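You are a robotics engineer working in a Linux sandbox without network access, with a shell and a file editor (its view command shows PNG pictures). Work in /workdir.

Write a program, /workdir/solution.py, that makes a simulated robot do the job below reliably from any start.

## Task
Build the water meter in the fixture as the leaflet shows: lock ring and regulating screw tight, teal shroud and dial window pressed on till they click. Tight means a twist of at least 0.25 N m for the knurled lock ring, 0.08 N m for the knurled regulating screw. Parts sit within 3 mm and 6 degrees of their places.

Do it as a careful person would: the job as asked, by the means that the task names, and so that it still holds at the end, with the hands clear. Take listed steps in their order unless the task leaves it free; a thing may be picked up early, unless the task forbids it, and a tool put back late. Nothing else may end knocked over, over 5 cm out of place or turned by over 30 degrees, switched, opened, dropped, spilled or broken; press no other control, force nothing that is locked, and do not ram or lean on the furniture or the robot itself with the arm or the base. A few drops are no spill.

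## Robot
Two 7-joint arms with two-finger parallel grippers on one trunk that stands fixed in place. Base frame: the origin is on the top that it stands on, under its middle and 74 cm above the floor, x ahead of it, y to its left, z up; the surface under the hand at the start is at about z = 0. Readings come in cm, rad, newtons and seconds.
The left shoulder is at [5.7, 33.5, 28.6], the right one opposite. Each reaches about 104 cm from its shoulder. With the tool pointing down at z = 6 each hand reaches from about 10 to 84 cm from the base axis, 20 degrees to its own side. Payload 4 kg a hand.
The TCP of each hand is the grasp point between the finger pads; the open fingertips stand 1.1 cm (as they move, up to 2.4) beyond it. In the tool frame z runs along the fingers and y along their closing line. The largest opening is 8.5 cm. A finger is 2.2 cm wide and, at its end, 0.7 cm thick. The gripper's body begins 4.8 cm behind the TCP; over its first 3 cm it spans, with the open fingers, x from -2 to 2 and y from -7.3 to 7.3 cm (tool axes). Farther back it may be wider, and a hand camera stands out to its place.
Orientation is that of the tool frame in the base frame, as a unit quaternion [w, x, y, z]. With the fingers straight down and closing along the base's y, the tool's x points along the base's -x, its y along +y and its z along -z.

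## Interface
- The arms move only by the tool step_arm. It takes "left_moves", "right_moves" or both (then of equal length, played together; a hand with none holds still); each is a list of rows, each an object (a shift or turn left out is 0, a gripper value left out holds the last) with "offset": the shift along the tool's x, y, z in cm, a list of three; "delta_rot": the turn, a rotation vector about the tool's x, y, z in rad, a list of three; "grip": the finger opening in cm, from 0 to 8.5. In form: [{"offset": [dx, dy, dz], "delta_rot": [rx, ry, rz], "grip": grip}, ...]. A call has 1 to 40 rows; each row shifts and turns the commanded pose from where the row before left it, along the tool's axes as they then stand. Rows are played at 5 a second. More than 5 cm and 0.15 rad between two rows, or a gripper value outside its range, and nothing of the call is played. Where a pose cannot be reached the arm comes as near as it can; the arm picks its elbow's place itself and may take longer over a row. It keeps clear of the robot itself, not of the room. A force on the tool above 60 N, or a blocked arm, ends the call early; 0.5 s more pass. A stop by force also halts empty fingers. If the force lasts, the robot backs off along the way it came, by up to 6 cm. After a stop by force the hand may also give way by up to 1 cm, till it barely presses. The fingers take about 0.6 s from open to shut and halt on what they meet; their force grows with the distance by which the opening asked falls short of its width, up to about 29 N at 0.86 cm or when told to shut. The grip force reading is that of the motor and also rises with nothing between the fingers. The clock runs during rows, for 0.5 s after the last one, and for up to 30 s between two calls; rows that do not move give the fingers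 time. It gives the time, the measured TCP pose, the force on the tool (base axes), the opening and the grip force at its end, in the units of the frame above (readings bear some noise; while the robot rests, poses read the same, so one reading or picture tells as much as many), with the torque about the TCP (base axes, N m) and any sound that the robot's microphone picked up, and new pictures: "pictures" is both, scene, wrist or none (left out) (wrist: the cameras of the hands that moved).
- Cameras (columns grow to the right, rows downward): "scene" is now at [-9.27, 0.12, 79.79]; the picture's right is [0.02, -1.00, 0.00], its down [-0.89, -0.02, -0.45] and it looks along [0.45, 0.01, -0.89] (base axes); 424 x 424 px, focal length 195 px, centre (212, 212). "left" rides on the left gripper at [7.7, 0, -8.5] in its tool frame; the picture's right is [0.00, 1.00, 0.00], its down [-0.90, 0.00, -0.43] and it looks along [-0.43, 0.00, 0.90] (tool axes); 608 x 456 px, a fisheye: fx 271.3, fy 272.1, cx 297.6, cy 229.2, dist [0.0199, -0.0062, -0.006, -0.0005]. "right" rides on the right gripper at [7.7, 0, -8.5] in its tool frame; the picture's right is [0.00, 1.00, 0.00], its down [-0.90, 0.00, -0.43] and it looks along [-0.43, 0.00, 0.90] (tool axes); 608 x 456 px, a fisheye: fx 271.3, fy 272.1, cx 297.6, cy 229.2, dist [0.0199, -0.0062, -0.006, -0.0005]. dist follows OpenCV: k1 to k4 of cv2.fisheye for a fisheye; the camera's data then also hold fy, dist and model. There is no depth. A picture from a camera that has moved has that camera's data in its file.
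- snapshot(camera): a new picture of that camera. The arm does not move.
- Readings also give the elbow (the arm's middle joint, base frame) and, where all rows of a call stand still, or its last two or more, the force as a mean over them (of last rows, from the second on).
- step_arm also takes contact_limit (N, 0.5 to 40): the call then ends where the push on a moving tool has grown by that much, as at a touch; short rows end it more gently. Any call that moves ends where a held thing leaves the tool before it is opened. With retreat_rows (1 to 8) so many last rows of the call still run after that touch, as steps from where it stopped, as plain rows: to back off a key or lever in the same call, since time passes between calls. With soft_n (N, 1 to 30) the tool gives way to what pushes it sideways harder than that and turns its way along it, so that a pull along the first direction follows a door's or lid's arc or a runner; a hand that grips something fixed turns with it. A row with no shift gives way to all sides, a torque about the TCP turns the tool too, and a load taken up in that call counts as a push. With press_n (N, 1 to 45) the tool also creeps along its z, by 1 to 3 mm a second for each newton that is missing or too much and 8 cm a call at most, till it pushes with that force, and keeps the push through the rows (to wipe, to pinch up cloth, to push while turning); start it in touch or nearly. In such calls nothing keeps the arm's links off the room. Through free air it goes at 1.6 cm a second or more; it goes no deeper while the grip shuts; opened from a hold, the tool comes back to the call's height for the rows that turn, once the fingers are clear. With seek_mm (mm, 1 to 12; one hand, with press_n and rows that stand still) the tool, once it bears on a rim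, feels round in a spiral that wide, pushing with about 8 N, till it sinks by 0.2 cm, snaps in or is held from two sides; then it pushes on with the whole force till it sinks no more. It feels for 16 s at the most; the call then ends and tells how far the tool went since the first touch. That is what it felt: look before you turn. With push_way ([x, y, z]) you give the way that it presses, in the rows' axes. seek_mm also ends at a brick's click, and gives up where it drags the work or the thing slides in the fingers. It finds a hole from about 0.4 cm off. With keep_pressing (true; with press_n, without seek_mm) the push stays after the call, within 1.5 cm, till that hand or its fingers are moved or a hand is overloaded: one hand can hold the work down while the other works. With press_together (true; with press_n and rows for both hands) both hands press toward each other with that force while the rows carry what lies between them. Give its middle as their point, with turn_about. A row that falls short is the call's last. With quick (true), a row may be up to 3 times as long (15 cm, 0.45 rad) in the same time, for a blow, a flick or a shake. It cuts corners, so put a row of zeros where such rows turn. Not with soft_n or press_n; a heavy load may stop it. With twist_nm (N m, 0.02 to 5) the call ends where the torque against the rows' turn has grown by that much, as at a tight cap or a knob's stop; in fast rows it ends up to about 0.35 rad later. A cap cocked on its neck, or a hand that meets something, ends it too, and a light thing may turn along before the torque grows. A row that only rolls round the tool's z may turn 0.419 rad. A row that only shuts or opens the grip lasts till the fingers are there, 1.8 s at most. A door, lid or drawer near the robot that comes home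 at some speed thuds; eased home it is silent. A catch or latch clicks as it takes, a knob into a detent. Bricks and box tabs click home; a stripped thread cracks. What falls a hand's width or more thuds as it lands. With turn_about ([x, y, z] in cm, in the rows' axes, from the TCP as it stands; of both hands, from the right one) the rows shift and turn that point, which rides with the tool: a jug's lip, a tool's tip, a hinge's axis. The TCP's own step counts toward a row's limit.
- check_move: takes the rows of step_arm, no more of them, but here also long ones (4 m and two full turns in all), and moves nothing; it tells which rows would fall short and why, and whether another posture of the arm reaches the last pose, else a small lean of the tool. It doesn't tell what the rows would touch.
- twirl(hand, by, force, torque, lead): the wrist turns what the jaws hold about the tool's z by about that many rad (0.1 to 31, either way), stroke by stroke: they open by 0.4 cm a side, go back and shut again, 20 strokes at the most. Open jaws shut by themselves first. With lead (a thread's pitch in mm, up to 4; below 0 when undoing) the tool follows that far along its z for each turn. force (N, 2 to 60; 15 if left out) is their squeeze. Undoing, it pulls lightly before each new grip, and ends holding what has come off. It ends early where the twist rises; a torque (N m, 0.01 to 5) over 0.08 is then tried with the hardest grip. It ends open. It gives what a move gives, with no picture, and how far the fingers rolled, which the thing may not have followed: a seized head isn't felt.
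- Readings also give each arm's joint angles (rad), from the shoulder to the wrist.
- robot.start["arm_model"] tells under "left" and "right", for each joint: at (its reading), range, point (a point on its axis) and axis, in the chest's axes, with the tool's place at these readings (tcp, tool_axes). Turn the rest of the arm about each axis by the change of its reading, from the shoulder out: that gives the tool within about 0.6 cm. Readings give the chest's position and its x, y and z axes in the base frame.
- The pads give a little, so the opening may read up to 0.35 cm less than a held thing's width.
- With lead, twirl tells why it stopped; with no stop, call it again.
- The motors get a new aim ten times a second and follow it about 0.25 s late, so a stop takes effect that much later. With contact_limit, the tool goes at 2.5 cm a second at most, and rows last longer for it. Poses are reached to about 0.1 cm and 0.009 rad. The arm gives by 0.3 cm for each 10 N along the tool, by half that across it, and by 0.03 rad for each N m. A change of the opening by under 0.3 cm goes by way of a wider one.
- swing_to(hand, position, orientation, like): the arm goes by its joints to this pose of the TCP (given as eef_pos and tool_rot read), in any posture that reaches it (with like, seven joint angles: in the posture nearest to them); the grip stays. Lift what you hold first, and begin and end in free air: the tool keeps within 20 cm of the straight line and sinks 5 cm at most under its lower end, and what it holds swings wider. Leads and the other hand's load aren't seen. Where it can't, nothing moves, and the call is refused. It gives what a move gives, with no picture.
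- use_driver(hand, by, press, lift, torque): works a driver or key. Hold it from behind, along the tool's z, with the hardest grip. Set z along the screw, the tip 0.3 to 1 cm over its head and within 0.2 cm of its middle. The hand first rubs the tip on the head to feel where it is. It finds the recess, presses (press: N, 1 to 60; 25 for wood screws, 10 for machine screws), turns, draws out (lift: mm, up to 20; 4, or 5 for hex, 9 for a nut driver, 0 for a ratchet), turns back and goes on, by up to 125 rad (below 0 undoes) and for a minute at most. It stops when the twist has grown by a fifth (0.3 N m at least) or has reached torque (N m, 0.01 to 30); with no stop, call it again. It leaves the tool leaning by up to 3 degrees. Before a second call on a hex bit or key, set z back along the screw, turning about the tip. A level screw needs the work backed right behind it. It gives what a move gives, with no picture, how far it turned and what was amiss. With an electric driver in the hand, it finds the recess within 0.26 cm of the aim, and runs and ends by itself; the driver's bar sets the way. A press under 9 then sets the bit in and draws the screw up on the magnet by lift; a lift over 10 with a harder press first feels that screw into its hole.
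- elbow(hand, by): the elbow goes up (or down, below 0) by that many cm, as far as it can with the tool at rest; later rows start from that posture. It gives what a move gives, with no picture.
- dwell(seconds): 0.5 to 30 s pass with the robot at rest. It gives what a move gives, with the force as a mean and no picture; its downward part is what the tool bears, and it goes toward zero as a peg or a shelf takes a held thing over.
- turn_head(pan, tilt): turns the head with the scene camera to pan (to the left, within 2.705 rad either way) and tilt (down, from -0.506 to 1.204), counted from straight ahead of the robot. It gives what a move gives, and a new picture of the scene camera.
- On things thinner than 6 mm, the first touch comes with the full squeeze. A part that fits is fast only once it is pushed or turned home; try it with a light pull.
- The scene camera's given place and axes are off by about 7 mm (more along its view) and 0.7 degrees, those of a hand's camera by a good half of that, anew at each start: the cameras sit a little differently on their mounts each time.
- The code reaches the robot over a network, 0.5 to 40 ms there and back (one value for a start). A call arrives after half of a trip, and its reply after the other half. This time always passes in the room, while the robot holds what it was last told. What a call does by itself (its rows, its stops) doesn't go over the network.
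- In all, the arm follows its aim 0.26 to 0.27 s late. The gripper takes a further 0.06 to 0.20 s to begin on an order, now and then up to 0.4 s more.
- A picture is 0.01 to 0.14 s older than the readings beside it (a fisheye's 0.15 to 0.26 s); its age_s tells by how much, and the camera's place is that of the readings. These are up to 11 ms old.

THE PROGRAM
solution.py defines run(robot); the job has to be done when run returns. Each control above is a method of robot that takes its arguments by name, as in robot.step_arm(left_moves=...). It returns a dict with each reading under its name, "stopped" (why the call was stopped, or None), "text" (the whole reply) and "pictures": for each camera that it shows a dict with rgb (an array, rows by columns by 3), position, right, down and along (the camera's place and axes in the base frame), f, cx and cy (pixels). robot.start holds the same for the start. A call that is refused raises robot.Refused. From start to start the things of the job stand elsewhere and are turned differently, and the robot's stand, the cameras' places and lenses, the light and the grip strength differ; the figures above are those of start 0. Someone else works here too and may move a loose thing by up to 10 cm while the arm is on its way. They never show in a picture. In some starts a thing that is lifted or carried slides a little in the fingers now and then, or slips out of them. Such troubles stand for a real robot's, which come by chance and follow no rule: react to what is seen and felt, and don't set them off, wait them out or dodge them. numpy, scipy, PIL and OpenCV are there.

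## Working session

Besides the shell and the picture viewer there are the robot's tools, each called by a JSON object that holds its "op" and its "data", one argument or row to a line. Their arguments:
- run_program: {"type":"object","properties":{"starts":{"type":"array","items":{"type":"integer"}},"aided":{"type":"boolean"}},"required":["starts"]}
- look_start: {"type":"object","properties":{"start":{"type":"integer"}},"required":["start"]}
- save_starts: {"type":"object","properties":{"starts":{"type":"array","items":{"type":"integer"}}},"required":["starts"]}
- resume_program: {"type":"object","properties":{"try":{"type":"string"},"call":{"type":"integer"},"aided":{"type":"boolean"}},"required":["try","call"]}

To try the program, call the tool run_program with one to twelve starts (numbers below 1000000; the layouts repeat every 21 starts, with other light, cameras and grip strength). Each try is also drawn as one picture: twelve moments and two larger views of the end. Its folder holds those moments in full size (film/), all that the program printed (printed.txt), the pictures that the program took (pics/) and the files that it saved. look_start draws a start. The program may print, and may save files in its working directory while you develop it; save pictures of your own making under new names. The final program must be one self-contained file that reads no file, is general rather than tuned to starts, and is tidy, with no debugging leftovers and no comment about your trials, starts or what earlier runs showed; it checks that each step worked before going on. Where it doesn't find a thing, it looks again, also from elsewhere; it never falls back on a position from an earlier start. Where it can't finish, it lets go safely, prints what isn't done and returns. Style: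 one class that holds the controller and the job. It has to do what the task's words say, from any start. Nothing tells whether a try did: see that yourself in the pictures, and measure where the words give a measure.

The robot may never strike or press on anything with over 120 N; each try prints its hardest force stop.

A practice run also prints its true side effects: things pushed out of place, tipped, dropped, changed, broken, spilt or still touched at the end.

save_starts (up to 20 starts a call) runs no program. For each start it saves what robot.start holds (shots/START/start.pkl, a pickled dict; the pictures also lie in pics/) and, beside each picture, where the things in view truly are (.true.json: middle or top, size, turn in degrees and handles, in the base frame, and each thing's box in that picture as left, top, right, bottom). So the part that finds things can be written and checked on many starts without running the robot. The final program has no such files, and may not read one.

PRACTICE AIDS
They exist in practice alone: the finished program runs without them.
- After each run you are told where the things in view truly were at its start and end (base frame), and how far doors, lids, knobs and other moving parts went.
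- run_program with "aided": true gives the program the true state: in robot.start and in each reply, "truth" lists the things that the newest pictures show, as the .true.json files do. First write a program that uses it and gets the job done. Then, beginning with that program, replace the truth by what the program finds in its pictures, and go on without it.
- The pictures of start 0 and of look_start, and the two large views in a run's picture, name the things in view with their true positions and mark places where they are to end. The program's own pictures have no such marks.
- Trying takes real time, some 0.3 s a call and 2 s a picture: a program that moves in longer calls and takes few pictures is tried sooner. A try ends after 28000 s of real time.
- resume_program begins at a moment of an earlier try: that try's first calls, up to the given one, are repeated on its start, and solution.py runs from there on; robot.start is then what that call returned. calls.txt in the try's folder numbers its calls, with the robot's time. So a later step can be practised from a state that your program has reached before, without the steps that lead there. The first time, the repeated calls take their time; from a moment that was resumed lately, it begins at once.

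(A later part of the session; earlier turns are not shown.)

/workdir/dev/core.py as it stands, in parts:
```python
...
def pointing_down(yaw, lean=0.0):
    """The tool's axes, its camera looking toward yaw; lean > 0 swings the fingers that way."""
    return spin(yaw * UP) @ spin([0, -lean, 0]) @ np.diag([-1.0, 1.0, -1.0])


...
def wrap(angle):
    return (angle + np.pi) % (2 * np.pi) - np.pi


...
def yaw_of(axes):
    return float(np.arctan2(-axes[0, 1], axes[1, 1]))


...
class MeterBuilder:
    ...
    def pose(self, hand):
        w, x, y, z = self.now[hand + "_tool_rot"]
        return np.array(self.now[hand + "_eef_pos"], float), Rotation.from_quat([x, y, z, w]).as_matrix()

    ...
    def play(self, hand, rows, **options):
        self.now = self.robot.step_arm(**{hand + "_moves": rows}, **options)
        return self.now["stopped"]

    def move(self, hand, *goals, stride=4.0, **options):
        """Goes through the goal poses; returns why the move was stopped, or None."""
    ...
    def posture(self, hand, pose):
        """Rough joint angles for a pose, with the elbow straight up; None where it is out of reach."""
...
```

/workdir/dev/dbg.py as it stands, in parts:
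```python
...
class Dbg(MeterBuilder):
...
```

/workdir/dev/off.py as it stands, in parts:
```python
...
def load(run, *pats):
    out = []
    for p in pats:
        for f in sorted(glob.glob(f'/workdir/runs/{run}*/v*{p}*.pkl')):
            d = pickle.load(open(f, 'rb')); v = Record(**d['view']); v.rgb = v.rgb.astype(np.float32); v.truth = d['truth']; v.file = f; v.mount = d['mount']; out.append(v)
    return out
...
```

View /workdir/runs/022_start19/film.png

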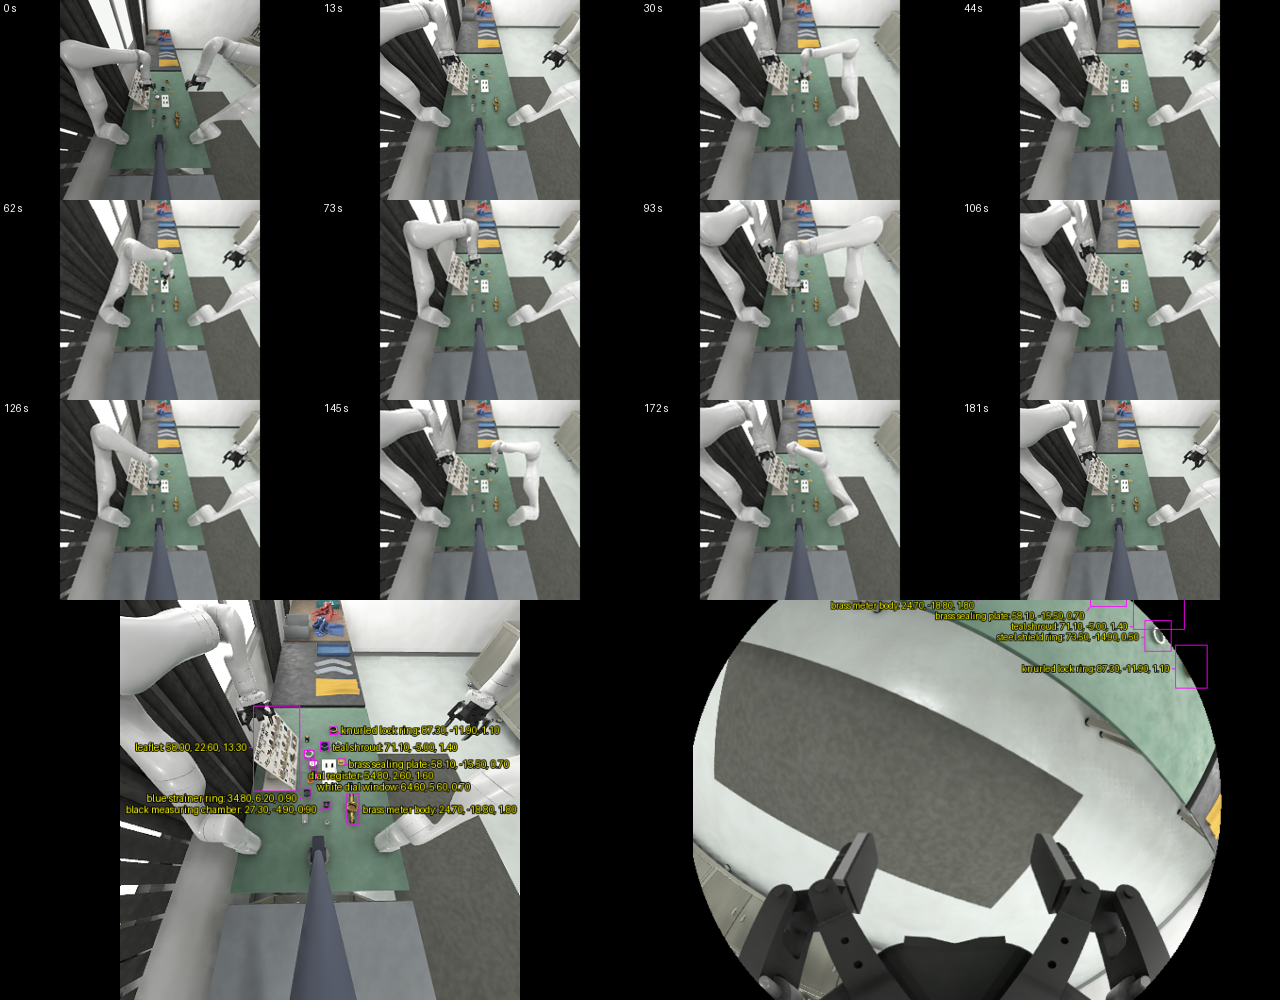

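```bash
cd /workdir; python3 - <<'EOF'
import pickle, numpy as np
np.set_printoptions(precision=2, suppress=True, linewidth=200)
for n in range(21):
    s = pickle.load(open(f'shots/{n}/start.pkl','rb'))
    print(n, s['left_eef_pos'], s['left_elbow'], s['left_joint angles'][:4], '|', s['right_eef_pos'], s['right_elbow'], s['right_joint angles'][:4])
print(s['arm_model']['left'])
EOF
head -20 runs/022_start19/calls.txt; ls runs/022_start19 | head -20; grep -v "hardest press" runs/022_start5/printed.txt | cut -c1-200 | head -70
```

```text
0 [47.51, 26.36, 34.8] [20.09, 41.48, 67.12] [-0.496, 0.414, -1.002, 1.4] | [48.56, -24.44, 30.32] [23.67, -43.12, 65.46] [-0.482, 0.517, -1.096, 1.475]
1 [49.08, 23.36, 30.84] [26.01, 44.65, 63.53] [-0.483, 0.595, -1.229, 1.435] | [43.04, -16.2, 29.01] [19.44, -35.55, 68.28] [-0.138, 0.349, -0.773, 1.597]
2 [44.34, 12.18, 27.71] [21.61, 32.2, 67.77] [0.093, 0.393, -0.583, 1.536] | [47.22, -26.92, 24.67] [22.04, -42.53, 66.11] [-0.494, 0.475, -0.941, 1.658]
3 [43.22, 15.66, 30.67] [19.52, 35.36, 68.54] [-0.106, 0.34, -0.749, 1.545] | [44.13, -12.9, 30.18] [21.04, -33.26, 68.16] [0.031, 0.375, -0.653, 1.494]
4 [41.99, 18.71, 28.71] [17.15, 35.31, 68.86] [-0.143, 0.279, -0.67, 1.665] | [40.74, -21.38, 34.4] [17.06, -41.97, 68.06] [-0.609, 0.356, -1.286, 1.569]
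5 [54.31, 2.09, 27.97] [31.24, 23.53, 60.45] [0.38, 0.705, -0.424, 0.979] | [42.15, -34.33, 27.32] [21.08, -57.61, 59.04] [2.082, -0.773, 1.375, 1.817]
6 [44.04, 13.26, 33.29] [19.44, 32.21, 68.52] [0.106, 0.33, -0.529, 1.424] | [48.02, -25.46, 27.62] [24.67, -45.83, 64.05] [-0.564, 0.586, -1.218, 1.56]
7 [37.96, 25.95, 31.16] [18.67, 50.5, 64.64] [-0.894, 0.55, -1.695, 1.759] | [43.67, -14.4, 31.31] [20.26, -34.25, 68.25] [-0.059, 0.356, -0.733, 1.499]
8 [41.47, 19.86, 28.27] [15.78, 34.82, 69.49] [-0.103, 0.244, -0.569, 1.703] | [48.33, -24.85, 27.64] [25.1, -45.25, 64.04] [-0.536, 0.585, -1.196, 1.546]
9 [45.08, 9.07, 29.0] [22.9, 29.83, 67.0] [0.218, 0.422, -0.501, 1.433] | [45.47, -29.76, 31.56] [22.26, -50.94, 63.0] [-0.789, 0.623, -1.501, 1.559]
10 [43.53, 14.76, 34.61] [20.19, 35.5, 68.17] [-0.129, 0.361, -0.848, 1.415] | [42.49, -17.61, 31.17] [18.07, -36.37, 69.11] [-0.204, 0.309, -0.806, 1.576]
11 [45.21, 8.34, 33.26] [21.24, 28.39, 67.37] [0.333, 0.393, -0.351, 1.309] | [46.28, -28.5, 34.33] [21.16, -47.7, 64.93] [-0.714, 0.543, -1.382, 1.457]
12 [49.22, 29.74, 25.61] [26.65, 51.36, 60.36] [-0.686, 0.724, -1.372, 1.581] | [49.84, -21.74, 25.49] [25.87, -40.26, 64.97] [-0.321, 0.543, -0.913, 1.525]
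13 [36.72, 8.07, 33.45] [14.53, 29.65, 69.75] [0.431, 0.223, -0.314, 1.529] | [47.06, -27.21, 27.79] [26.01, -50.31, 61.69] [-0.674, 0.682, -1.433, 1.593]
14 [44.38, 11.96, 32.06] [21.78, 33.74, 67.5] [0.003, 0.4, -0.744, 1.424] | [44.59, -31.09, 28.99] [22.43, -53.55, 61.32] [-0.845, 0.693, -1.574, 1.651]
15 [42.94, 16.42, 32.68] [17.28, 33.68, 69.15] [-0.017, 0.281, -0.585, 1.513] | [43.42, -15.13, 32.29] [19.71, -34.83, 68.41] [-0.094, 0.342, -0.757, 1.491]
16 [53.73, 8.25, 28.56] [29.75, 28.46, 62.72] [0.209, 0.623, -0.525, 1.134] | [47.52, -26.4, 32.34] [23.46, -47.02, 64.02] [-0.621, 0.581, -1.339, 1.464]
17 [44.73, 10.67, 29.31] [22.09, 31.54, 67.38] [0.143, 0.403, -0.56, 1.464] | [48.4, -40.44, 33.54] [22.75, -21.98, 65.75] [0.628, 0.485, 1.295, 1.454]
18 [54.32, 1.23, 34.22] [30.44, 21.04, 60.61] [0.468, 0.707, -0.311, 0.747] | [35.13, -29.64, 35.47] [14.23, -53.37, 64.12] [1.927, -0.564, 1.131, 1.775]
19 [44.68, 10.83, 25.66] [23.08, 31.32, 66.97] [0.141, 0.429, -0.553, 1.552] | [36.93, -27.45, 34.6] [16.17, -50.83, 65.18] [2.037, -0.529, 1.251, 1.751]
20 [40.51, 21.68, 28.81] [21.76, 46.5, 65.15] [-0.648, 0.529, -1.459, 1.721] | [43.37, -15.29, 35.51] [19.06, -35.05, 68.51] [-0.108, 0.33, -0.784, 1.405]
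{'at': [-0.64699, 0.52849, -1.45892, 1.7202, 0.53477, 1.38666, 2.23786], 'range': [[-3.05433, 3.05433], [-2.19911, 2.19911], [-3.05433, 3.05433], [0.03491, 2.53073], [-3.05433, 3.05433], [-2.04204, 2.04204], [-3.05433, 3.05433]], 'point': [[6.0, 33.0, -12.83], [5.68, 33.43, 0.0], [13.76, 40.33, 18.17], [21.83, 46.34, 36.66], [34.12, 29.87, 33.14], [40.55, 21.68, 31.19], [40.52, 21.68, 14.44]], 'axis': [[0.0, 0.0, -1.0], [-0.6028, 0.7979, 0.0], [0.4023, 0.3039, 0.8636], [0.6174, 0.6064, -0.5011], [0.6085, -0.7719, -0.1842], [0.7853, 0.6192, -0.0002], [-0.0008, 0.0007, -1.0]], 'slides': [False, False, False, False, False, False, False], 'tcp': [40.51, 21.69, 0.24], 'tool_axes': [[-1.0, -0.0007, 0.0008], [-0.0007, 1.0, 0.0007], [-0.0008, 0.0007, -1.0]]}
1 1.2 s step_arm
2 1.9 s step_arm
3 3.2 s step_arm
4 12.0 s swing_to
5 13.1 s turn_head
6 14.2 s dwell
7 14.2 s snapshot
8 17.6 s step_arm
9 18.3 s step_arm
10 23.2 s step_arm
11 24.2 s dwell
12 24.2 s snapshot
13 26.8 s step_arm
14 27.8 s dwell
15 27.8 s snapshot
16 29.5 s step_arm
17 30.6 s dwell
18 30.6 s snapshot
19 33.3 s step_arm
20 34.3 s dwell
calls.txt
film
film.png
pics
printed.txt
solution.py
v001_scene.pkl
v002_cal.pkl
v003_cal.pkl
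v004_cal.pkl
v005_cal.pkl
v006_cal.pkl
v007_cal.pkl
v008_cal.pkl
v009_cal.pkl
v010_cal.pkl
v011_cal.pkl
v012_survey.pkl
v013_survey.pkl
v014_survey.pkl
[1 #1] move left [54.31  2.09 34.  ] miss [0.1  0.   0.05] [-0.2 -0.2 -0.2] F [-0.7, 0.3, 0.4] None
[2 #2] move right [ 42.15 -34.33  34.  ] miss [ 0.04  0.17 -0.08] [ 0.2 -0.   0. ] F [0.8, 0.1, -0.1] None
[6 #3] move left [45.81 60.6  34.  ] miss [-0.05  0.19  0.11] [ 0.21 -0.34  0.  ] F [-0.9, -0.5, 0.1] None
[15 #4] swing right [ 0.06 -0.01  0.  ] [-1.148, 0.634, -1.121, 1.196, 0.562, 1.632, 2.192] [15.12, -55.73, 62.61]
[17 #7] bench 0.547 [22.75 -4.75  0.  ] -1.536 [0.25936633348464966, 0.6440346240997314] [45.98 -0.28  0.  ] -1.501
LEAFLET err [-0.24 -0.27] 0.9999999999999887
[26 #9] move right [22.75 -4.75 15.  ] miss [-0.02  0.01 -0.24] [-0.1  -1.01  0.26] F [0.9, 0.2, -0.1] None
[30 #12] move right [22.75 -4.75  8.  ] miss [-0.03  0.04  0.07] [-0.23 -0.13 -0.15] F [0.5, -0.3, -0.3] None
[32 #15] move right [22.75 -4.75  8.  ] miss [-0.04  0.02  0.04] [ 0.    0.   -0.37] F [0.0, 0.2, 0.5] None
[36 #18] move right [22.75 -4.75  9.  ] miss [-0.03 -0.02 -0.04] [ 0.08 -0.29  0.03] F [0.7, -0.1, -0.3] None
[40 #21] move right [22.75 -4.75  8.  ] miss [ 0.02 -0.06 -0.02] [0.27 0.07 0.01] F [0.5, -0.4, 0.2] None
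[41 #23] calibrated right [ 0.03 -0.02 -0.64] [-0.05  0.01  0.09] [22.49 -4.99 -0.04 -1.57  0.17] 0.205
[41 #23] fixture right [22.62 -4.88  0.  ] [22.49 -4.99 -0.04] 0.989
[47 #24] move right [ 46.08 -59.84  34.  ] miss [-0.01 -0.1  -0.28] [-0.04 -0.45  0.17] F [-0.3, -0.2, 0.3] None
[54 #26] move left [22.49 -4.99 15.  ] miss [-0.07 -0.29  0.14] [-0.2   0.03  0.07] F [-0.5, -1.1, 0.4] None
[57 #29] move left [22.49 -4.99  8.  ] miss [-0.01  0.11  0.01] [-0.05 -0.01 -0.02] F [-0.5, 0.3, -0.4] None
[60 #32] move left [22.49 -4.99  8.  ] miss [ 0.04  0.05 -0.06] [-0.11 -0.17 -0.2 ] F [-0.1, -0.9, -0.4] None
[64 #35] move left [22.49 -4.99  9.  ] miss [ 0.03 -0.06 -0.08] [ 0.11 -0.12  0.33] F [0.1, -0.4, 0.0] None
[68 #38] move left [22.49 -4.99  8.  ] miss [ 0.08 -0.06  0.02] [ 0.18  0.09 -0.35] F [-0.6, -0.1, 0.0] None
[69 #40] calibrated left [-0.   -0.35 -0.21] [-0.46 -0.02  0.1 ] [22.51 -4.98 -0.05 -1.57  0.06] 0.216
[69 #40] fixture left [22.62 -5.11  0.  ] [22.51 -4.98 -0.05] 0.985
[73 #41] move left [17.92 -6.23 25.26] miss [-0.08 -0.17 -0.05] [ 0.16 -0.23  0.13] F [0.1, 1.0, -0.2] None
[76 #44] move left [37.14 -4.97 25.26] miss [ 0.14  0.18 -0.21] [ 0.2  0.  -0.4] F [0.7, 0.6, 0.4] None
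[83 #47] move left [45.81 60.6  34.  ] miss [-0.04  0.06  0.25] [ 0.1  -0.17  0.11] F [0.4, -0.1, -0.6] None
[90 #48] move right [17.9  22.25 25.26] miss [-0.14 -0.02 -0.01] [ 0.27 -0.36  0.06] F [0.6, -0.6, -0.3] None
[94 #51] move right [37.12 21.03 25.26] miss [-0.11 -0.01 -0.09] [0.  0.4 0.8] F [-0.2, -0.3, -0.1] None
[100 #54] move right [ 42.34 -30.97  23.95] miss [-0.09 -0.14 -0.04] [-0.18 -0.31  0.22] F [1.2, -0.8, -0.4] None
[103 #57] move right [ 27.3  -26.34  21.6 ] miss [-0.05  0.08 -0.11] [0.02 0.26 0.22] F [0.3, 0.4, -0.1] None
body [10.3 10.4  0. ] [(0.61, 'right', 96, 0), (1.38, 'right', -84, 0), (1.85, 'right', 81, 0)]
[108 #60] move right [10.3  10.4   8.59] miss [-0.08  0.03 -0.03] [ 0.    0.   -0.15] F [0.5, 0.2, -0.1] None
   joints [0.768, 1.035, -1.276, 1.826, 1.087, 1.192, 2.398] [1.48 0.58 0.   1.86 0.   0.7  1.76]
strainer [33.6  7.3  0. ] [(0.3, 'right', 10, 0), (0.32, 'left', -5, 0), (0.33, 'left', 10, 0)]
[113 #64] move right [33.6   7.3   8.65] miss [0.14 0.04 0.24] [0.2  0.02 0.37] F [0.6, 0.4, 0.3] None
   joints [0.405, 0.935, -1.014, 1.637, 0.881, 1.087, 1.642] [0.98 0.67 0.   1.68 0.   0.79 0.77]
chamber [18.6 10.   0. ] [(0.32, 'left', -12, 0), (0.33, 'left', -27, 0), (0.37, 'left', 3, 0)]
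[120 #68] move right [ 46.08 -59.84  34.  ] miss [0.07 0.17 0.03] [ 0.34 -0.21 -0.11] F [0.5, 0.4, -0.6] None
[125 #69] move left [18.6  10.    8.73] miss [-0.09 -0.12  0.16] [ 0.58 -0.26 -0.1 ] F [0.0, 0.4, -0.2] None
   joints [0.703, 0.368, -0.463, 2.379, 0.38, 0.461, 1.868] [1.08 0.33 0.   2.39 0.   0.42 0.7 ]
impeller [23.  30.5  0. ] [(1.54, 'right', 38, 0), (1.55, 'right', 23, 0), (1.6, 'right', 53, 0)]
[132 #73] move left [45.81 60.6  34.  ] miss [-0.07  0.15  0.03] [-0.1   0.17 -0.17] F [-0.8, 0.5, -0.4] None
[140 #74] move right [23.   30.5   9.43] miss [ 0.1   0.01 -0.08] [ 0.31  0.32 -0.33] F [-0.3, 0.0, 0.1] None
   joints [1.0, 1.208, -1.023, 0.853, 0.934, 1.433, 2.096] [1.31 1.01 0.   0.89 0.   1.23 0.92]
cover [27.7 17.8  0. ] [(0.31, 'left', 5, 0), (0.34, 'left', 20, 0), (0.36, 'left', -10, 0)]
[149 #78] move right [ 46.08 -59.84  34.  ] miss [0.07 0.05 0.16] [-0.07  0.28 -0.11] F [-0.1, 0.5, -0.4] None
[153 #79] move left [27.7  17.8   8.01] miss [ 0.03 -0.25  0.04] [ 0.58  0.43 -0.12] F [0.0, -0.6, 0.4] None
   joints [0.356, 0.382, -0.325, 2.379, 0.3, 0.421, 2.119] [0.63 0.35 0.   2.39 0.   0.39 0.85]
seal [37.8  28.8   0.45] [(0.01, 'left', 32, 0), (0.04, 'left', 47, 0), (0.07, 'left', 17, 0)]
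[156 #83] move left [37.8  28.8   7.41] miss [-0.06  0.07  0.07] [-0.44  0.08  0.28] F [-0.2, -0.1, 0.4] None
   joints [-0.058, 0.459, -0.236, 2.232, 0.222, 0.471, 2.229] [0.15 0.44 0.   2.24 0.   0.46 0.86]
[161 #87] move left [37.8  28.8   7.41] miss [-0.01  0.14  0.02] [0.36 0.48 0.15] F [0.8, -0.4, 0.6] None
plate [ 7.4 -8.2  0. ] [(2.49, 'left', 102, 0), (4.03, 'left', -93, -15), (4.13, 'left', -108, -15)]
[169 #90] move left [ 7.4  -8.2   7.92] miss [ 0.03 -0.06 -0.17] [ 0.03 -0.28  0.16] F [-0.3, -0.3, -0.5] None
   joints [1.651, 0.569, 0.164, 1.944, -0.145, 0.641, -0.037] [ 1.54  0.57  0.    1.92  0.    0.65 -1.75]
shield [ 13.2 -24.6   0. ] [(3.89, 'left', -89, 8), (4.25, 'left', -104, 8), (4.53, 'left', -89, 15)]
[177 #94] move left [ 13.19 -24.29   7.86] miss [ 0.13 -0.19 -0.06] [ 0.1  -0.15  0.11] F [-0.1, 0.3, 0.4] None
   joints [1.101, 0.873, -0.607, 1.47, 0.614, 0.845, 2.8] [1.44 0.78 0.   1.48 0.   0.75 1.68]
lock [ 26.7 -40.3   0. ] [(3.17, 'right', -25, -8), (3.23, 'right', -40, -8), (3.26, 'right', -10, -8)]
[186 #98] move left [45.81 60.6  34.  ] miss [-0.18  0.28 -0.11] [ 0.1  -0.17  0.11] F [-0.6, -0.5, -0.5] None
[190 #99] move right [ 26.94 -40.41   7.97] miss [-0.01 -0.01  0.13] [-0.01 -0.02  0.18] F [0.5, -0.2, 0.3] None
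   joints [-1.176, 0.698, -1.168, 2.375, 0.855, 0.815, 2.059] [-0.37  0.36  0.    2.41  0.    0.51  1.51]
register [ 22.6 -19.4   0. ] [(1.09, 'left', -25, 0), (1.12, 'left', -40, 0), (1.14, 'left', -10, 0)]
[195 #103] move right [ 46.08 -59.84  34.  ] miss [-0.05 -0.03 -0.04] [ 0.51 -0.31  0.17] F [-0.2, 0.1, -0.6] None
[202 #104] move left [ 22.6  -19.4    8.88] miss [ 0.12 -0.13  0.05] [0.13 0.59 0.51] F [-0.1, -0.4, -1.2] None
   joints [1.023, 0.834, -0.431, 1.403, 0.375, 0.984, 2.035] [1.27 0.79 0.   1.4  0.   0.95 0.74]
shroud [ 32.5 -25.2   0. ] [(0.31, 'right', -31, 0), (0.34, 'right', -16, 0), (0.36, 'right', -46, 0)]
[210 #108] move left [45.81 60.6  34.  ] miss [-0.25  0.03 -0.02] [-0.38  0.24  0.11] F [-0.4, 0.0, -0.4] None
[214 #109] move right [ 32.5 -25.2   8.1] miss [-0.12 -0.06 -0.16] [-0.28  0.49 -0.57] F [0.4, 0.0, -0.8] None
   joints [-0.433, 0.59, -0.976, 2.342, 0.878, 0.642, 1.37] [0.28 0.36 0.   2.38 0.   0.4  0.75]
window [ 32.9 -14.5   0. ] [(0.01, 'right', -13, 0), (0.04, 'right', 2, 0), (0.06, 'right', -28, 0)]
[217 #113] move right [ 32.9  -14.5    7.39] miss [ 0.04  0.07 -0.12] [-0.57  0.27  0.05] F [-0.7, -0.2, -0.6] None
```

```bash
cd /workdir; cat > dev/e1.py <<'EOF'
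def run(robot):
    b = Dbg(robot); b.log = lambda *a: None
    def show(h, tag):
        p, A = b.pose(h); q = b.posture(h, (p, A))
        print(tag, h, p, round(yaw_of(A), 2), 'q', b.now[h + '_joint angles'], 'model', None if q is None else np.r_[q[:2], wrap(q[6] + np.pi / 2)], 'elbow', b.now[h + '_elbow'], b.now['stopped'])
    for h, side in (('left', 1), ('right', -1)):
        show(h, 'start'); p = b.pose(h)[0]; p[2] = 34
        b.move(h, (p, b.aim[h][1])); show(h, 'up')
        for y in (0.5, 1.0, 1.5, 2.0, 2.5):
            b.move(h, (p, pointing_down(side * y))); show(h, 'turn')
        b.play(h, [{}] * 10); show(h, 'still')
    h = 'left'
    for goal, y in (((35, -5, 25), 2.0), ((25, 5, 10), 2.0), ((43, 5, 10), 2.0), ((43, 5, 10), 1.0), ((43, 5, 10), 0.0), ((43, 5, 10), 2.0), ((45, 8, 36), 2.5)):
        b.move(h, (np.array(goal, float), pointing_down(y))); show(h, 'go')
    b.now = b.robot.elbow(hand=h, by=20); b.aim[h] = b.pose(h); show(h, 'elbow')
    for y in (11, 14, 17, 20, 23):
        b.move(h, (np.array((45 + (y - 8) / 2, y, 36.)), pointing_down(2.5))); show(h, 'out')
        if b.now[h + '_elbow'][1] > 31.3: break
    h = 'right'
    b.now = b.robot.elbow(hand=h, by=20); b.aim[h] = b.pose(h); show(h, 'elbow')
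    for goal, y in (((45, -20, 25), -1.5), ((30, -5, 10), -1.5), ((70, -5, 10), -1.5), ((25, -19, 10), -1.5), ((25, -19, 10), 0), ((50, -7, 10), 0), ((50, -7, 10), -2.5), ((46, -55, 34), -3)):
        b.move(h, (np.array(goal, float), pointing_down(y))); show(h, 'go')
EOF
cat dev/core.py dev/dbg.py dev/e1.py > solution.py
```

```text
(no output)
```

{"op": "run_program", "data": {
  "starts": [19],
  "aided": true
}}

```text
start 19: the program ran to its end; ended at 64 s after 36 calls; force stops 0; side effects: none; picture: runs/023_start19/film.png
truly, at the start (base frame, cm): brass meter body middle [24.7, -18.8, 1.8], turned -5.0 degrees; blue strainer ring middle [34.8, 6.2, 0.9], turned -3.0 degrees; black measuring chamber middle [27.3, -4.9, 0.9], turned -3.0 degrees; white impeller middle [16.6, -5.0, 1.4], turned -8.0 degrees; orange chamber cover middle [43.6, 4.3, 0.7], turned 29.0 degrees; red seal ring middle [25.1, 5.2, 0.6], turned 31.0 degrees; brass sealing plate middle [65.6, -16.6, 0.7], turned 6.0 degrees; steel shield ring middle [73.5, -14.9, 0.5], turned 5.0 degrees; dial register middle [54.8, 2.6, 1.6], turned 3.0 degrees; knurled lock ring middle [87.3, -11.9, 1.1], turned 26.0 degrees; teal shroud middle [71.1, -5.0, 1.4], turned 8.0 degrees; white dial window middle [64.6, 5.6, 0.7], turned -5.0 degrees; knurled regulating screw middle [79.0, 7.0, 1.8], turned 0.0 degrees; leaflet middle [58.0, 22.6, 13.3], turned 0.0 degrees
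truly, at the end (base frame, cm): brass meter body middle [24.7, -18.8, 1.8], turned -5.0 degrees; blue strainer ring middle [34.8, 6.2, 0.9], turned -3.0 degrees; black measuring chamber middle [27.3, -4.9, 0.9], turned -3.0 degrees; white impeller middle [16.6, -5.0, 1.4], turned -8.0 degrees; orange chamber cover middle [43.6, 4.3, 0.7], turned 29.0 degrees; red seal ring middle [25.1, 5.2, 0.6], turned 31.0 degrees; brass sealing plate middle [65.6, -16.6, 0.7], turned 6.0 degrees; steel shield ring middle [73.5, -14.9, 0.5], turned 5.0 degrees; dial register middle [54.8, 2.6, 1.6], turned 3.0 degrees; knurled lock ring middle [87.3, -11.9, 1.1], turned 26.0 degrees; teal shroud middle [71.1, -5.0, 1.4], turned 8.0 degrees; white dial window middle [64.6, 5.6, 0.7], turned -5.0 degrees; knurled regulating screw middle [79.0, 7.0, 1.8], turned 0.0 degrees; leaflet middle [58.0, 22.6, 13.3], turned 0.0 degrees
 0.49] elbow [28.11, 21.98, 62.77] None
go left [44.92  7.87 35.95] 2.5 q [0.473, 0.368, -0.157, 1.237, 0.059, 1.539, 0.019] model [0.59 0.37 0.05] elbow [19.72, 26.5, 67.88] None
   >> 22 elbow ['left hand out of reach, approached as far as the arm can: row 1']
elbow left [44.92  7.9  35.99] 2.5 q [0.473, 0.368, -0.157, 1.237, 0.059, 1.539, 0.019] model [0.59 0.37 0.05] elbow [19.15, 26.53, 67.84] None
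out left [46.59 10.96 36.03] 2.5 q [0.403, 0.363, -0.143, 1.243, 0.052, 1.538, 0.101] model [0.51 0.36 0.13] elbow [19.85, 27.85, 67.49] None
out left [48.04 14.02 36.02] 2.5 q [0.339, 0.361, -0.129, 1.246, 0.045, 1.536, 0.18] model [0.44 0.36 0.21] elbow [20.27, 28.68, 68.04] None
out left [49.59 17.   35.98] 2.5 q [0.274, 0.368, -0.115, 1.236, 0.04, 1.539, 0.257] model [0.36 0.37 0.28] elbow [20.82, 29.5, 68.12] None
out left [50.99 19.95 35.94] 2.5 q [0.215, 0.379, -0.101, 1.22, 0.035, 1.545, 0.332] model [0.29 0.38 0.35] elbow [21.13, 30.56, 67.7] None
out left [52.48 22.98 36.04] 2.5 q [0.155, 0.396, -0.087, 1.19, 0.031, 1.555, 0.405] model [0.22 0.39 0.42] elbow [22.1, 31.01, 67.57] None
   >> 28 elbow ['right hand out of reach, approached as far as the arm can: row 1']
elbow right [ 36.94 -27.45  33.99] -2.5 q [1.429, -0.052, 1.229, 1.772, 0.047, 1.384, 0.433] model [ 0.17 -0.    0.47] elbow [6.43, -34.78, 70.5] None
go right [ 45.14 -20.09  24.95] -1.5 q [0.986, 0.4, 0.949, 1.707, -0.347, 1.22, 1.691] model [0.31 0.3  1.33] elbow [15.8, -19.61, 67.07] None
go right [30.05 -5.09  9.9 ] -1.5 q [1.426, 0.548, 0.785, 2.08, -0.567, 0.742, 1.361] model [0.87 0.45 0.77] elbow [9.82, -11.0, 64.27] None
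go right [70.01 -5.17  9.94] -1.5 q [0.564, 1.201, 0.688, 0.552, -0.632, 1.504, 1.415] model [0.41 1.15 1.23] elbow [39.5, -12.52, 43.37] None
go right [ 25.04 -18.96   9.96] -1.5 q [1.316, 0.304, 0.848, 2.484, -0.492, 0.497, 1.588] model [0.64 0.24 1.  ] elbow [9.87, -20.68, 68.7] None
go right [ 25.07 -18.93   9.97] -0.0 q [0.983, 0.253, 0.429, 2.468, -0.25, 0.454, 2.801] model [0.63 0.24 2.51] elbow [12.65, -24.38, 69.37] None
go right [50.15 -7.03  9.9 ] -0.0 q [0.684, 0.703, 0.257, 1.571, -0.216, 0.897, 2.789] model [0.53 0.69 2.61] elbow [27.53, -16.17, 60.38] None
go right [50.02 -6.95  9.98] -2.5 q [1.049, 0.846, 0.911, 1.588, -0.733, 1.084, 0.698] model [0.53 0.69 0.1 ] elbow [22.46, -5.82, 56.34] None
go right [ 46.2  -55.05  33.72] -2.99 q [0.178, 0.52, 1.178, 1.347, -0.482, 1.581, 1.094] model [-0.52  0.35  0.67] elbow [27.44, -30.48, 64.61] None
```

```bash
cd /workdir; cut -c1-220 $(ls -d runs/* | tail -1)/printed.txt
```

```text
start left [44.68 10.83 25.66] -0.0 q [0.141, 0.429, -0.553, 1.552, 0.234, 1.229, 2.409] model [0.53 0.37 2.61] elbow [23.08, 31.32, 66.97] None
up left [44.68 10.89 33.96] -0.0 q [0.138, 0.377, -0.574, 1.351, 0.202, 1.471, 2.443] model [0.53 0.33 2.61] elbow [21.19, 31.51, 68.04] None
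turn left [44.67 10.78 33.95] 0.5 q [0.204, 0.363, -0.473, 1.347, 0.164, 1.47, 1.976] model [0.53 0.33 2.11] elbow [20.76, 30.62, 67.94] None
turn left [44.64 10.74 33.9 ] 1.0 q [0.267, 0.354, -0.375, 1.347, 0.127, 1.468, 1.504] model [0.53 0.33 1.61] elbow [19.89, 29.8, 68.32] None
turn left [44.69 10.79 33.98] 1.5 q [0.326, 0.342, -0.283, 1.351, 0.094, 1.464, 1.033] model [0.53 0.33 1.1 ] elbow [19.26, 28.94, 68.35] None
turn left [44.72 10.81 34.03] 2.0 q [0.386, 0.337, -0.192, 1.349, 0.061, 1.466, 0.572] model [0.53 0.33 0.61] elbow [19.11, 28.25, 68.38] None
turn left [44.69 10.83 34.  ] 2.5 q [0.445, 0.328, -0.105, 1.356, 0.031, 1.461, 0.094] model [0.53 0.33 0.11] elbow [18.39, 27.82, 68.69] None
still left [44.7  10.85 34.  ] 2.5 q [0.443, 0.328, -0.105, 1.356, 0.033, 1.459, 0.096] model [0.53 0.33 0.12] elbow [18.39, 27.82, 68.69] None
start right [ 36.93 -27.45  34.59] -0.0 q [2.035, -0.529, 1.251, 1.752, 0.499, 1.571, 2.309] model [ 0.17 -0.    2.97] elbow [16.23, -51.2, 65.45] None
up right [ 36.95 -27.41  34.02] -0.0 q [2.04, -0.532, 1.258, 1.768, 0.504, 1.555, 2.304] model [0.17 0.   2.97] elbow [16.76, -51.36, 65.01] None
turn right [ 36.93 -27.44  33.95] -0.5 q [1.944, -0.394, 1.339, 1.77, 0.386, 1.475, 1.979] model [0.18 0.   2.47] elbow [12.55, -47.38, 67.7] None
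turn right [ 36.89 -27.4   34.  ] -1.0 q [1.843, -0.25, 1.41, 1.768, 0.251, 1.424, 1.667] model [0.18 0.   1.96] elbow [9.56, -42.14, 69.8] None
turn right [ 36.92 -27.47  33.98] -1.5 q [1.7, -0.115, 1.429, 1.768, 0.115, 1.395, 1.349] model [0.17 0.   1.47] elbow [7.63, -37.09, 70.59] None
turn right [ 36.98 -27.46  34.02] -2.0 q [1.529, -0.061, 1.314, 1.768, 0.063, 1.388, 0.915] model [0.18 0.   0.96] elbow [6.92, -35.02, 70.57] None
turn right [ 36.93 -27.43  34.01] -2.5 q [1.431, -0.051, 1.23, 1.77, 0.045, 1.384, 0.429] model [ 0.17 -0.    0.47] elbow [6.43, -34.78, 70.5] None
still right [ 36.93 -27.43  34.01] -2.5 q [1.431, -0.051, 1.23, 1.772, 0.045, 1.384, 0.433] model [ 0.17 -0.    0.47] elbow [6.43, -34.78, 70.5] None
go left [35.02 -5.01 24.99] 2.0 q [0.738, 0.468, -0.276, 1.457, 0.131, 1.236, 0.115] model [0.93 0.46 0.22] elbow [20.16, 20.71, 66.4] None
go left [25.07  5.1   9.91] 2.0 q [0.768, 0.424, -0.258, 2.152, 0.192, 0.585, -0.019] model [0.98 0.41 0.16] elbow [19.0, 21.43, 66.89] None
go left [43.09  5.09 10.05] 2.0 q [0.49, 0.627, -0.229, 1.733, 0.183, 0.805, 0.34] model [0.65 0.61 0.49] elbow [27.87, 22.01, 62.97] None
go left [42.97  4.95 10.07] 1.0 q [0.325, 0.67, -0.497, 1.733, 0.412, 0.84, 1.127] model [0.66 0.61 1.48] elbow [30.45, 25.23, 61.8] None
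go left [42.92  4.93 10.02] -0.0 q [0.169, 0.756, -0.766, 1.724, 0.632, 0.925, 1.95] model [0.66 0.61 2.49] elbow [34.14, 28.94, 59.61] None
go left [43.02  4.97 10.03] 2.0 q [0.487, 0.628, -0.237, 1.731, 0.19, 0.806, 0.328] model [0.66 0.62 0.49] elbow [28.11, 21.98, 62.77] None
go left [44.92  7.87 35.95] 2.5 q [0.473, 0.368, -0.157, 1.237, 0.059, 1.539, 0.019] model [0.59 0.37 0.05] elbow [19.72, 26.5, 67.88] None
   >> 22 elbow ['left hand out of reach, approached as far as the arm can: row 1']
elbow left [44.92  7.9  35.99] 2.5 q [0.473, 0.368, -0.157, 1.237, 0.059, 1.539, 0.019] model [0.59 0.37 0.05] elbow [19.15, 26.53, 67.84] None
out left [46.59 10.96 36.03] 2.5 q [0.403, 0.363, -0.143, 1.243, 0.052, 1.538, 0.101] model [0.51 0.36 0.13] elbow [19.85, 27.85, 67.49] None
out left [48.04 14.02 36.02] 2.5 q [0.339, 0.361, -0.129, 1.246, 0.045, 1.536, 0.18] model [0.44 0.36 0.21] elbow [20.27, 28.68, 68.04] None
out left [49.59 17.   35.98] 2.5 q [0.274, 0.368, -0.115, 1.236, 0.04, 1.539, 0.257] model [0.36 0.37 0.28] elbow [20.82, 29.5, 68.12] None
out left [50.99 19.95 35.94] 2.5 q [0.215, 0.379, -0.101, 1.22, 0.035, 1.545, 0.332] model [0.29 0.38 0.35] elbow [21.13, 30.56, 67.7] None
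out left [52.48 22.98 36.04] 2.5 q [0.155, 0.396, -0.087, 1.19, 0.031, 1.555, 0.405] model [0.22 0.39 0.42] elbow [22.1, 31.01, 67.57] None
   >> 28 elbow ['right hand out of reach, approached as far as the arm can: row 1']
elbow right [ 36.94 -27.45  33.99] -2.5 q [1.429, -0.052, 1.229, 1.772, 0.047, 1.384, 0.433] model [ 0.17 -0.    0.47] elbow [6.43, -34.78, 70.5] None
go right [ 45.14 -20.09  24.95] -1.5 q [0.986, 0.4, 0.949, 1.707, -0.347, 1.22, 1.691] model [0.31 0.3  1.33] elbow [15.8, -19.61, 67.07] None
go right [30.05 -5.09  9.9 ] -1.5 q [1.426, 0.548, 0.785, 2.08, -0.567, 0.742, 1.361] model [0.87 0.45 0.77] elbow [9.82, -11.0, 64.27] None
go right [70.01 -5.17  9.94] -1.5 q [0.564, 1.201, 0.688, 0.552, -0.632, 1.504, 1.415] model [0.41 1.15 1.23] elbow [39.5, -12.52, 43.37] None
go right [ 25.04 -18.96   9.96] -1.5 q [1.316, 0.304, 0.848, 2.484, -0.492, 0.497, 1.588] model [0.64 0.24 1.  ] elbow [9.87, -20.68, 68.7] None
go right [ 25.07 -18.93   9.97] -0.0 q [0.983, 0.253, 0.429, 2.468, -0.25, 0.454, 2.801] model [0.63 0.24 2.51] elbow [12.65, -24.38, 69.37] None
go right [50.15 -7.03  9.9 ] -0.0 q [0.684, 0.703, 0.257, 1.571, -0.216, 0.897, 2.789] model [0.53 0.69 2.61] elbow [27.53, -16.17, 60.38] None
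go right [50.02 -6.95  9.98] -2.5 q [1.049, 0.846, 0.911, 1.588, -0.733, 1.084, 0.698] model [0.53 0.69 0.1 ] elbow [22.46, -5.82, 56.34] None
go right [ 46.2  -55.05  33.72] -2.99 q [0.178, 0.52, 1.178, 1.347, -0.482, 1.581, 1.094] model [-0.52  0.35  0.67] elbow [27.44, -30.48, 64.61] None
```

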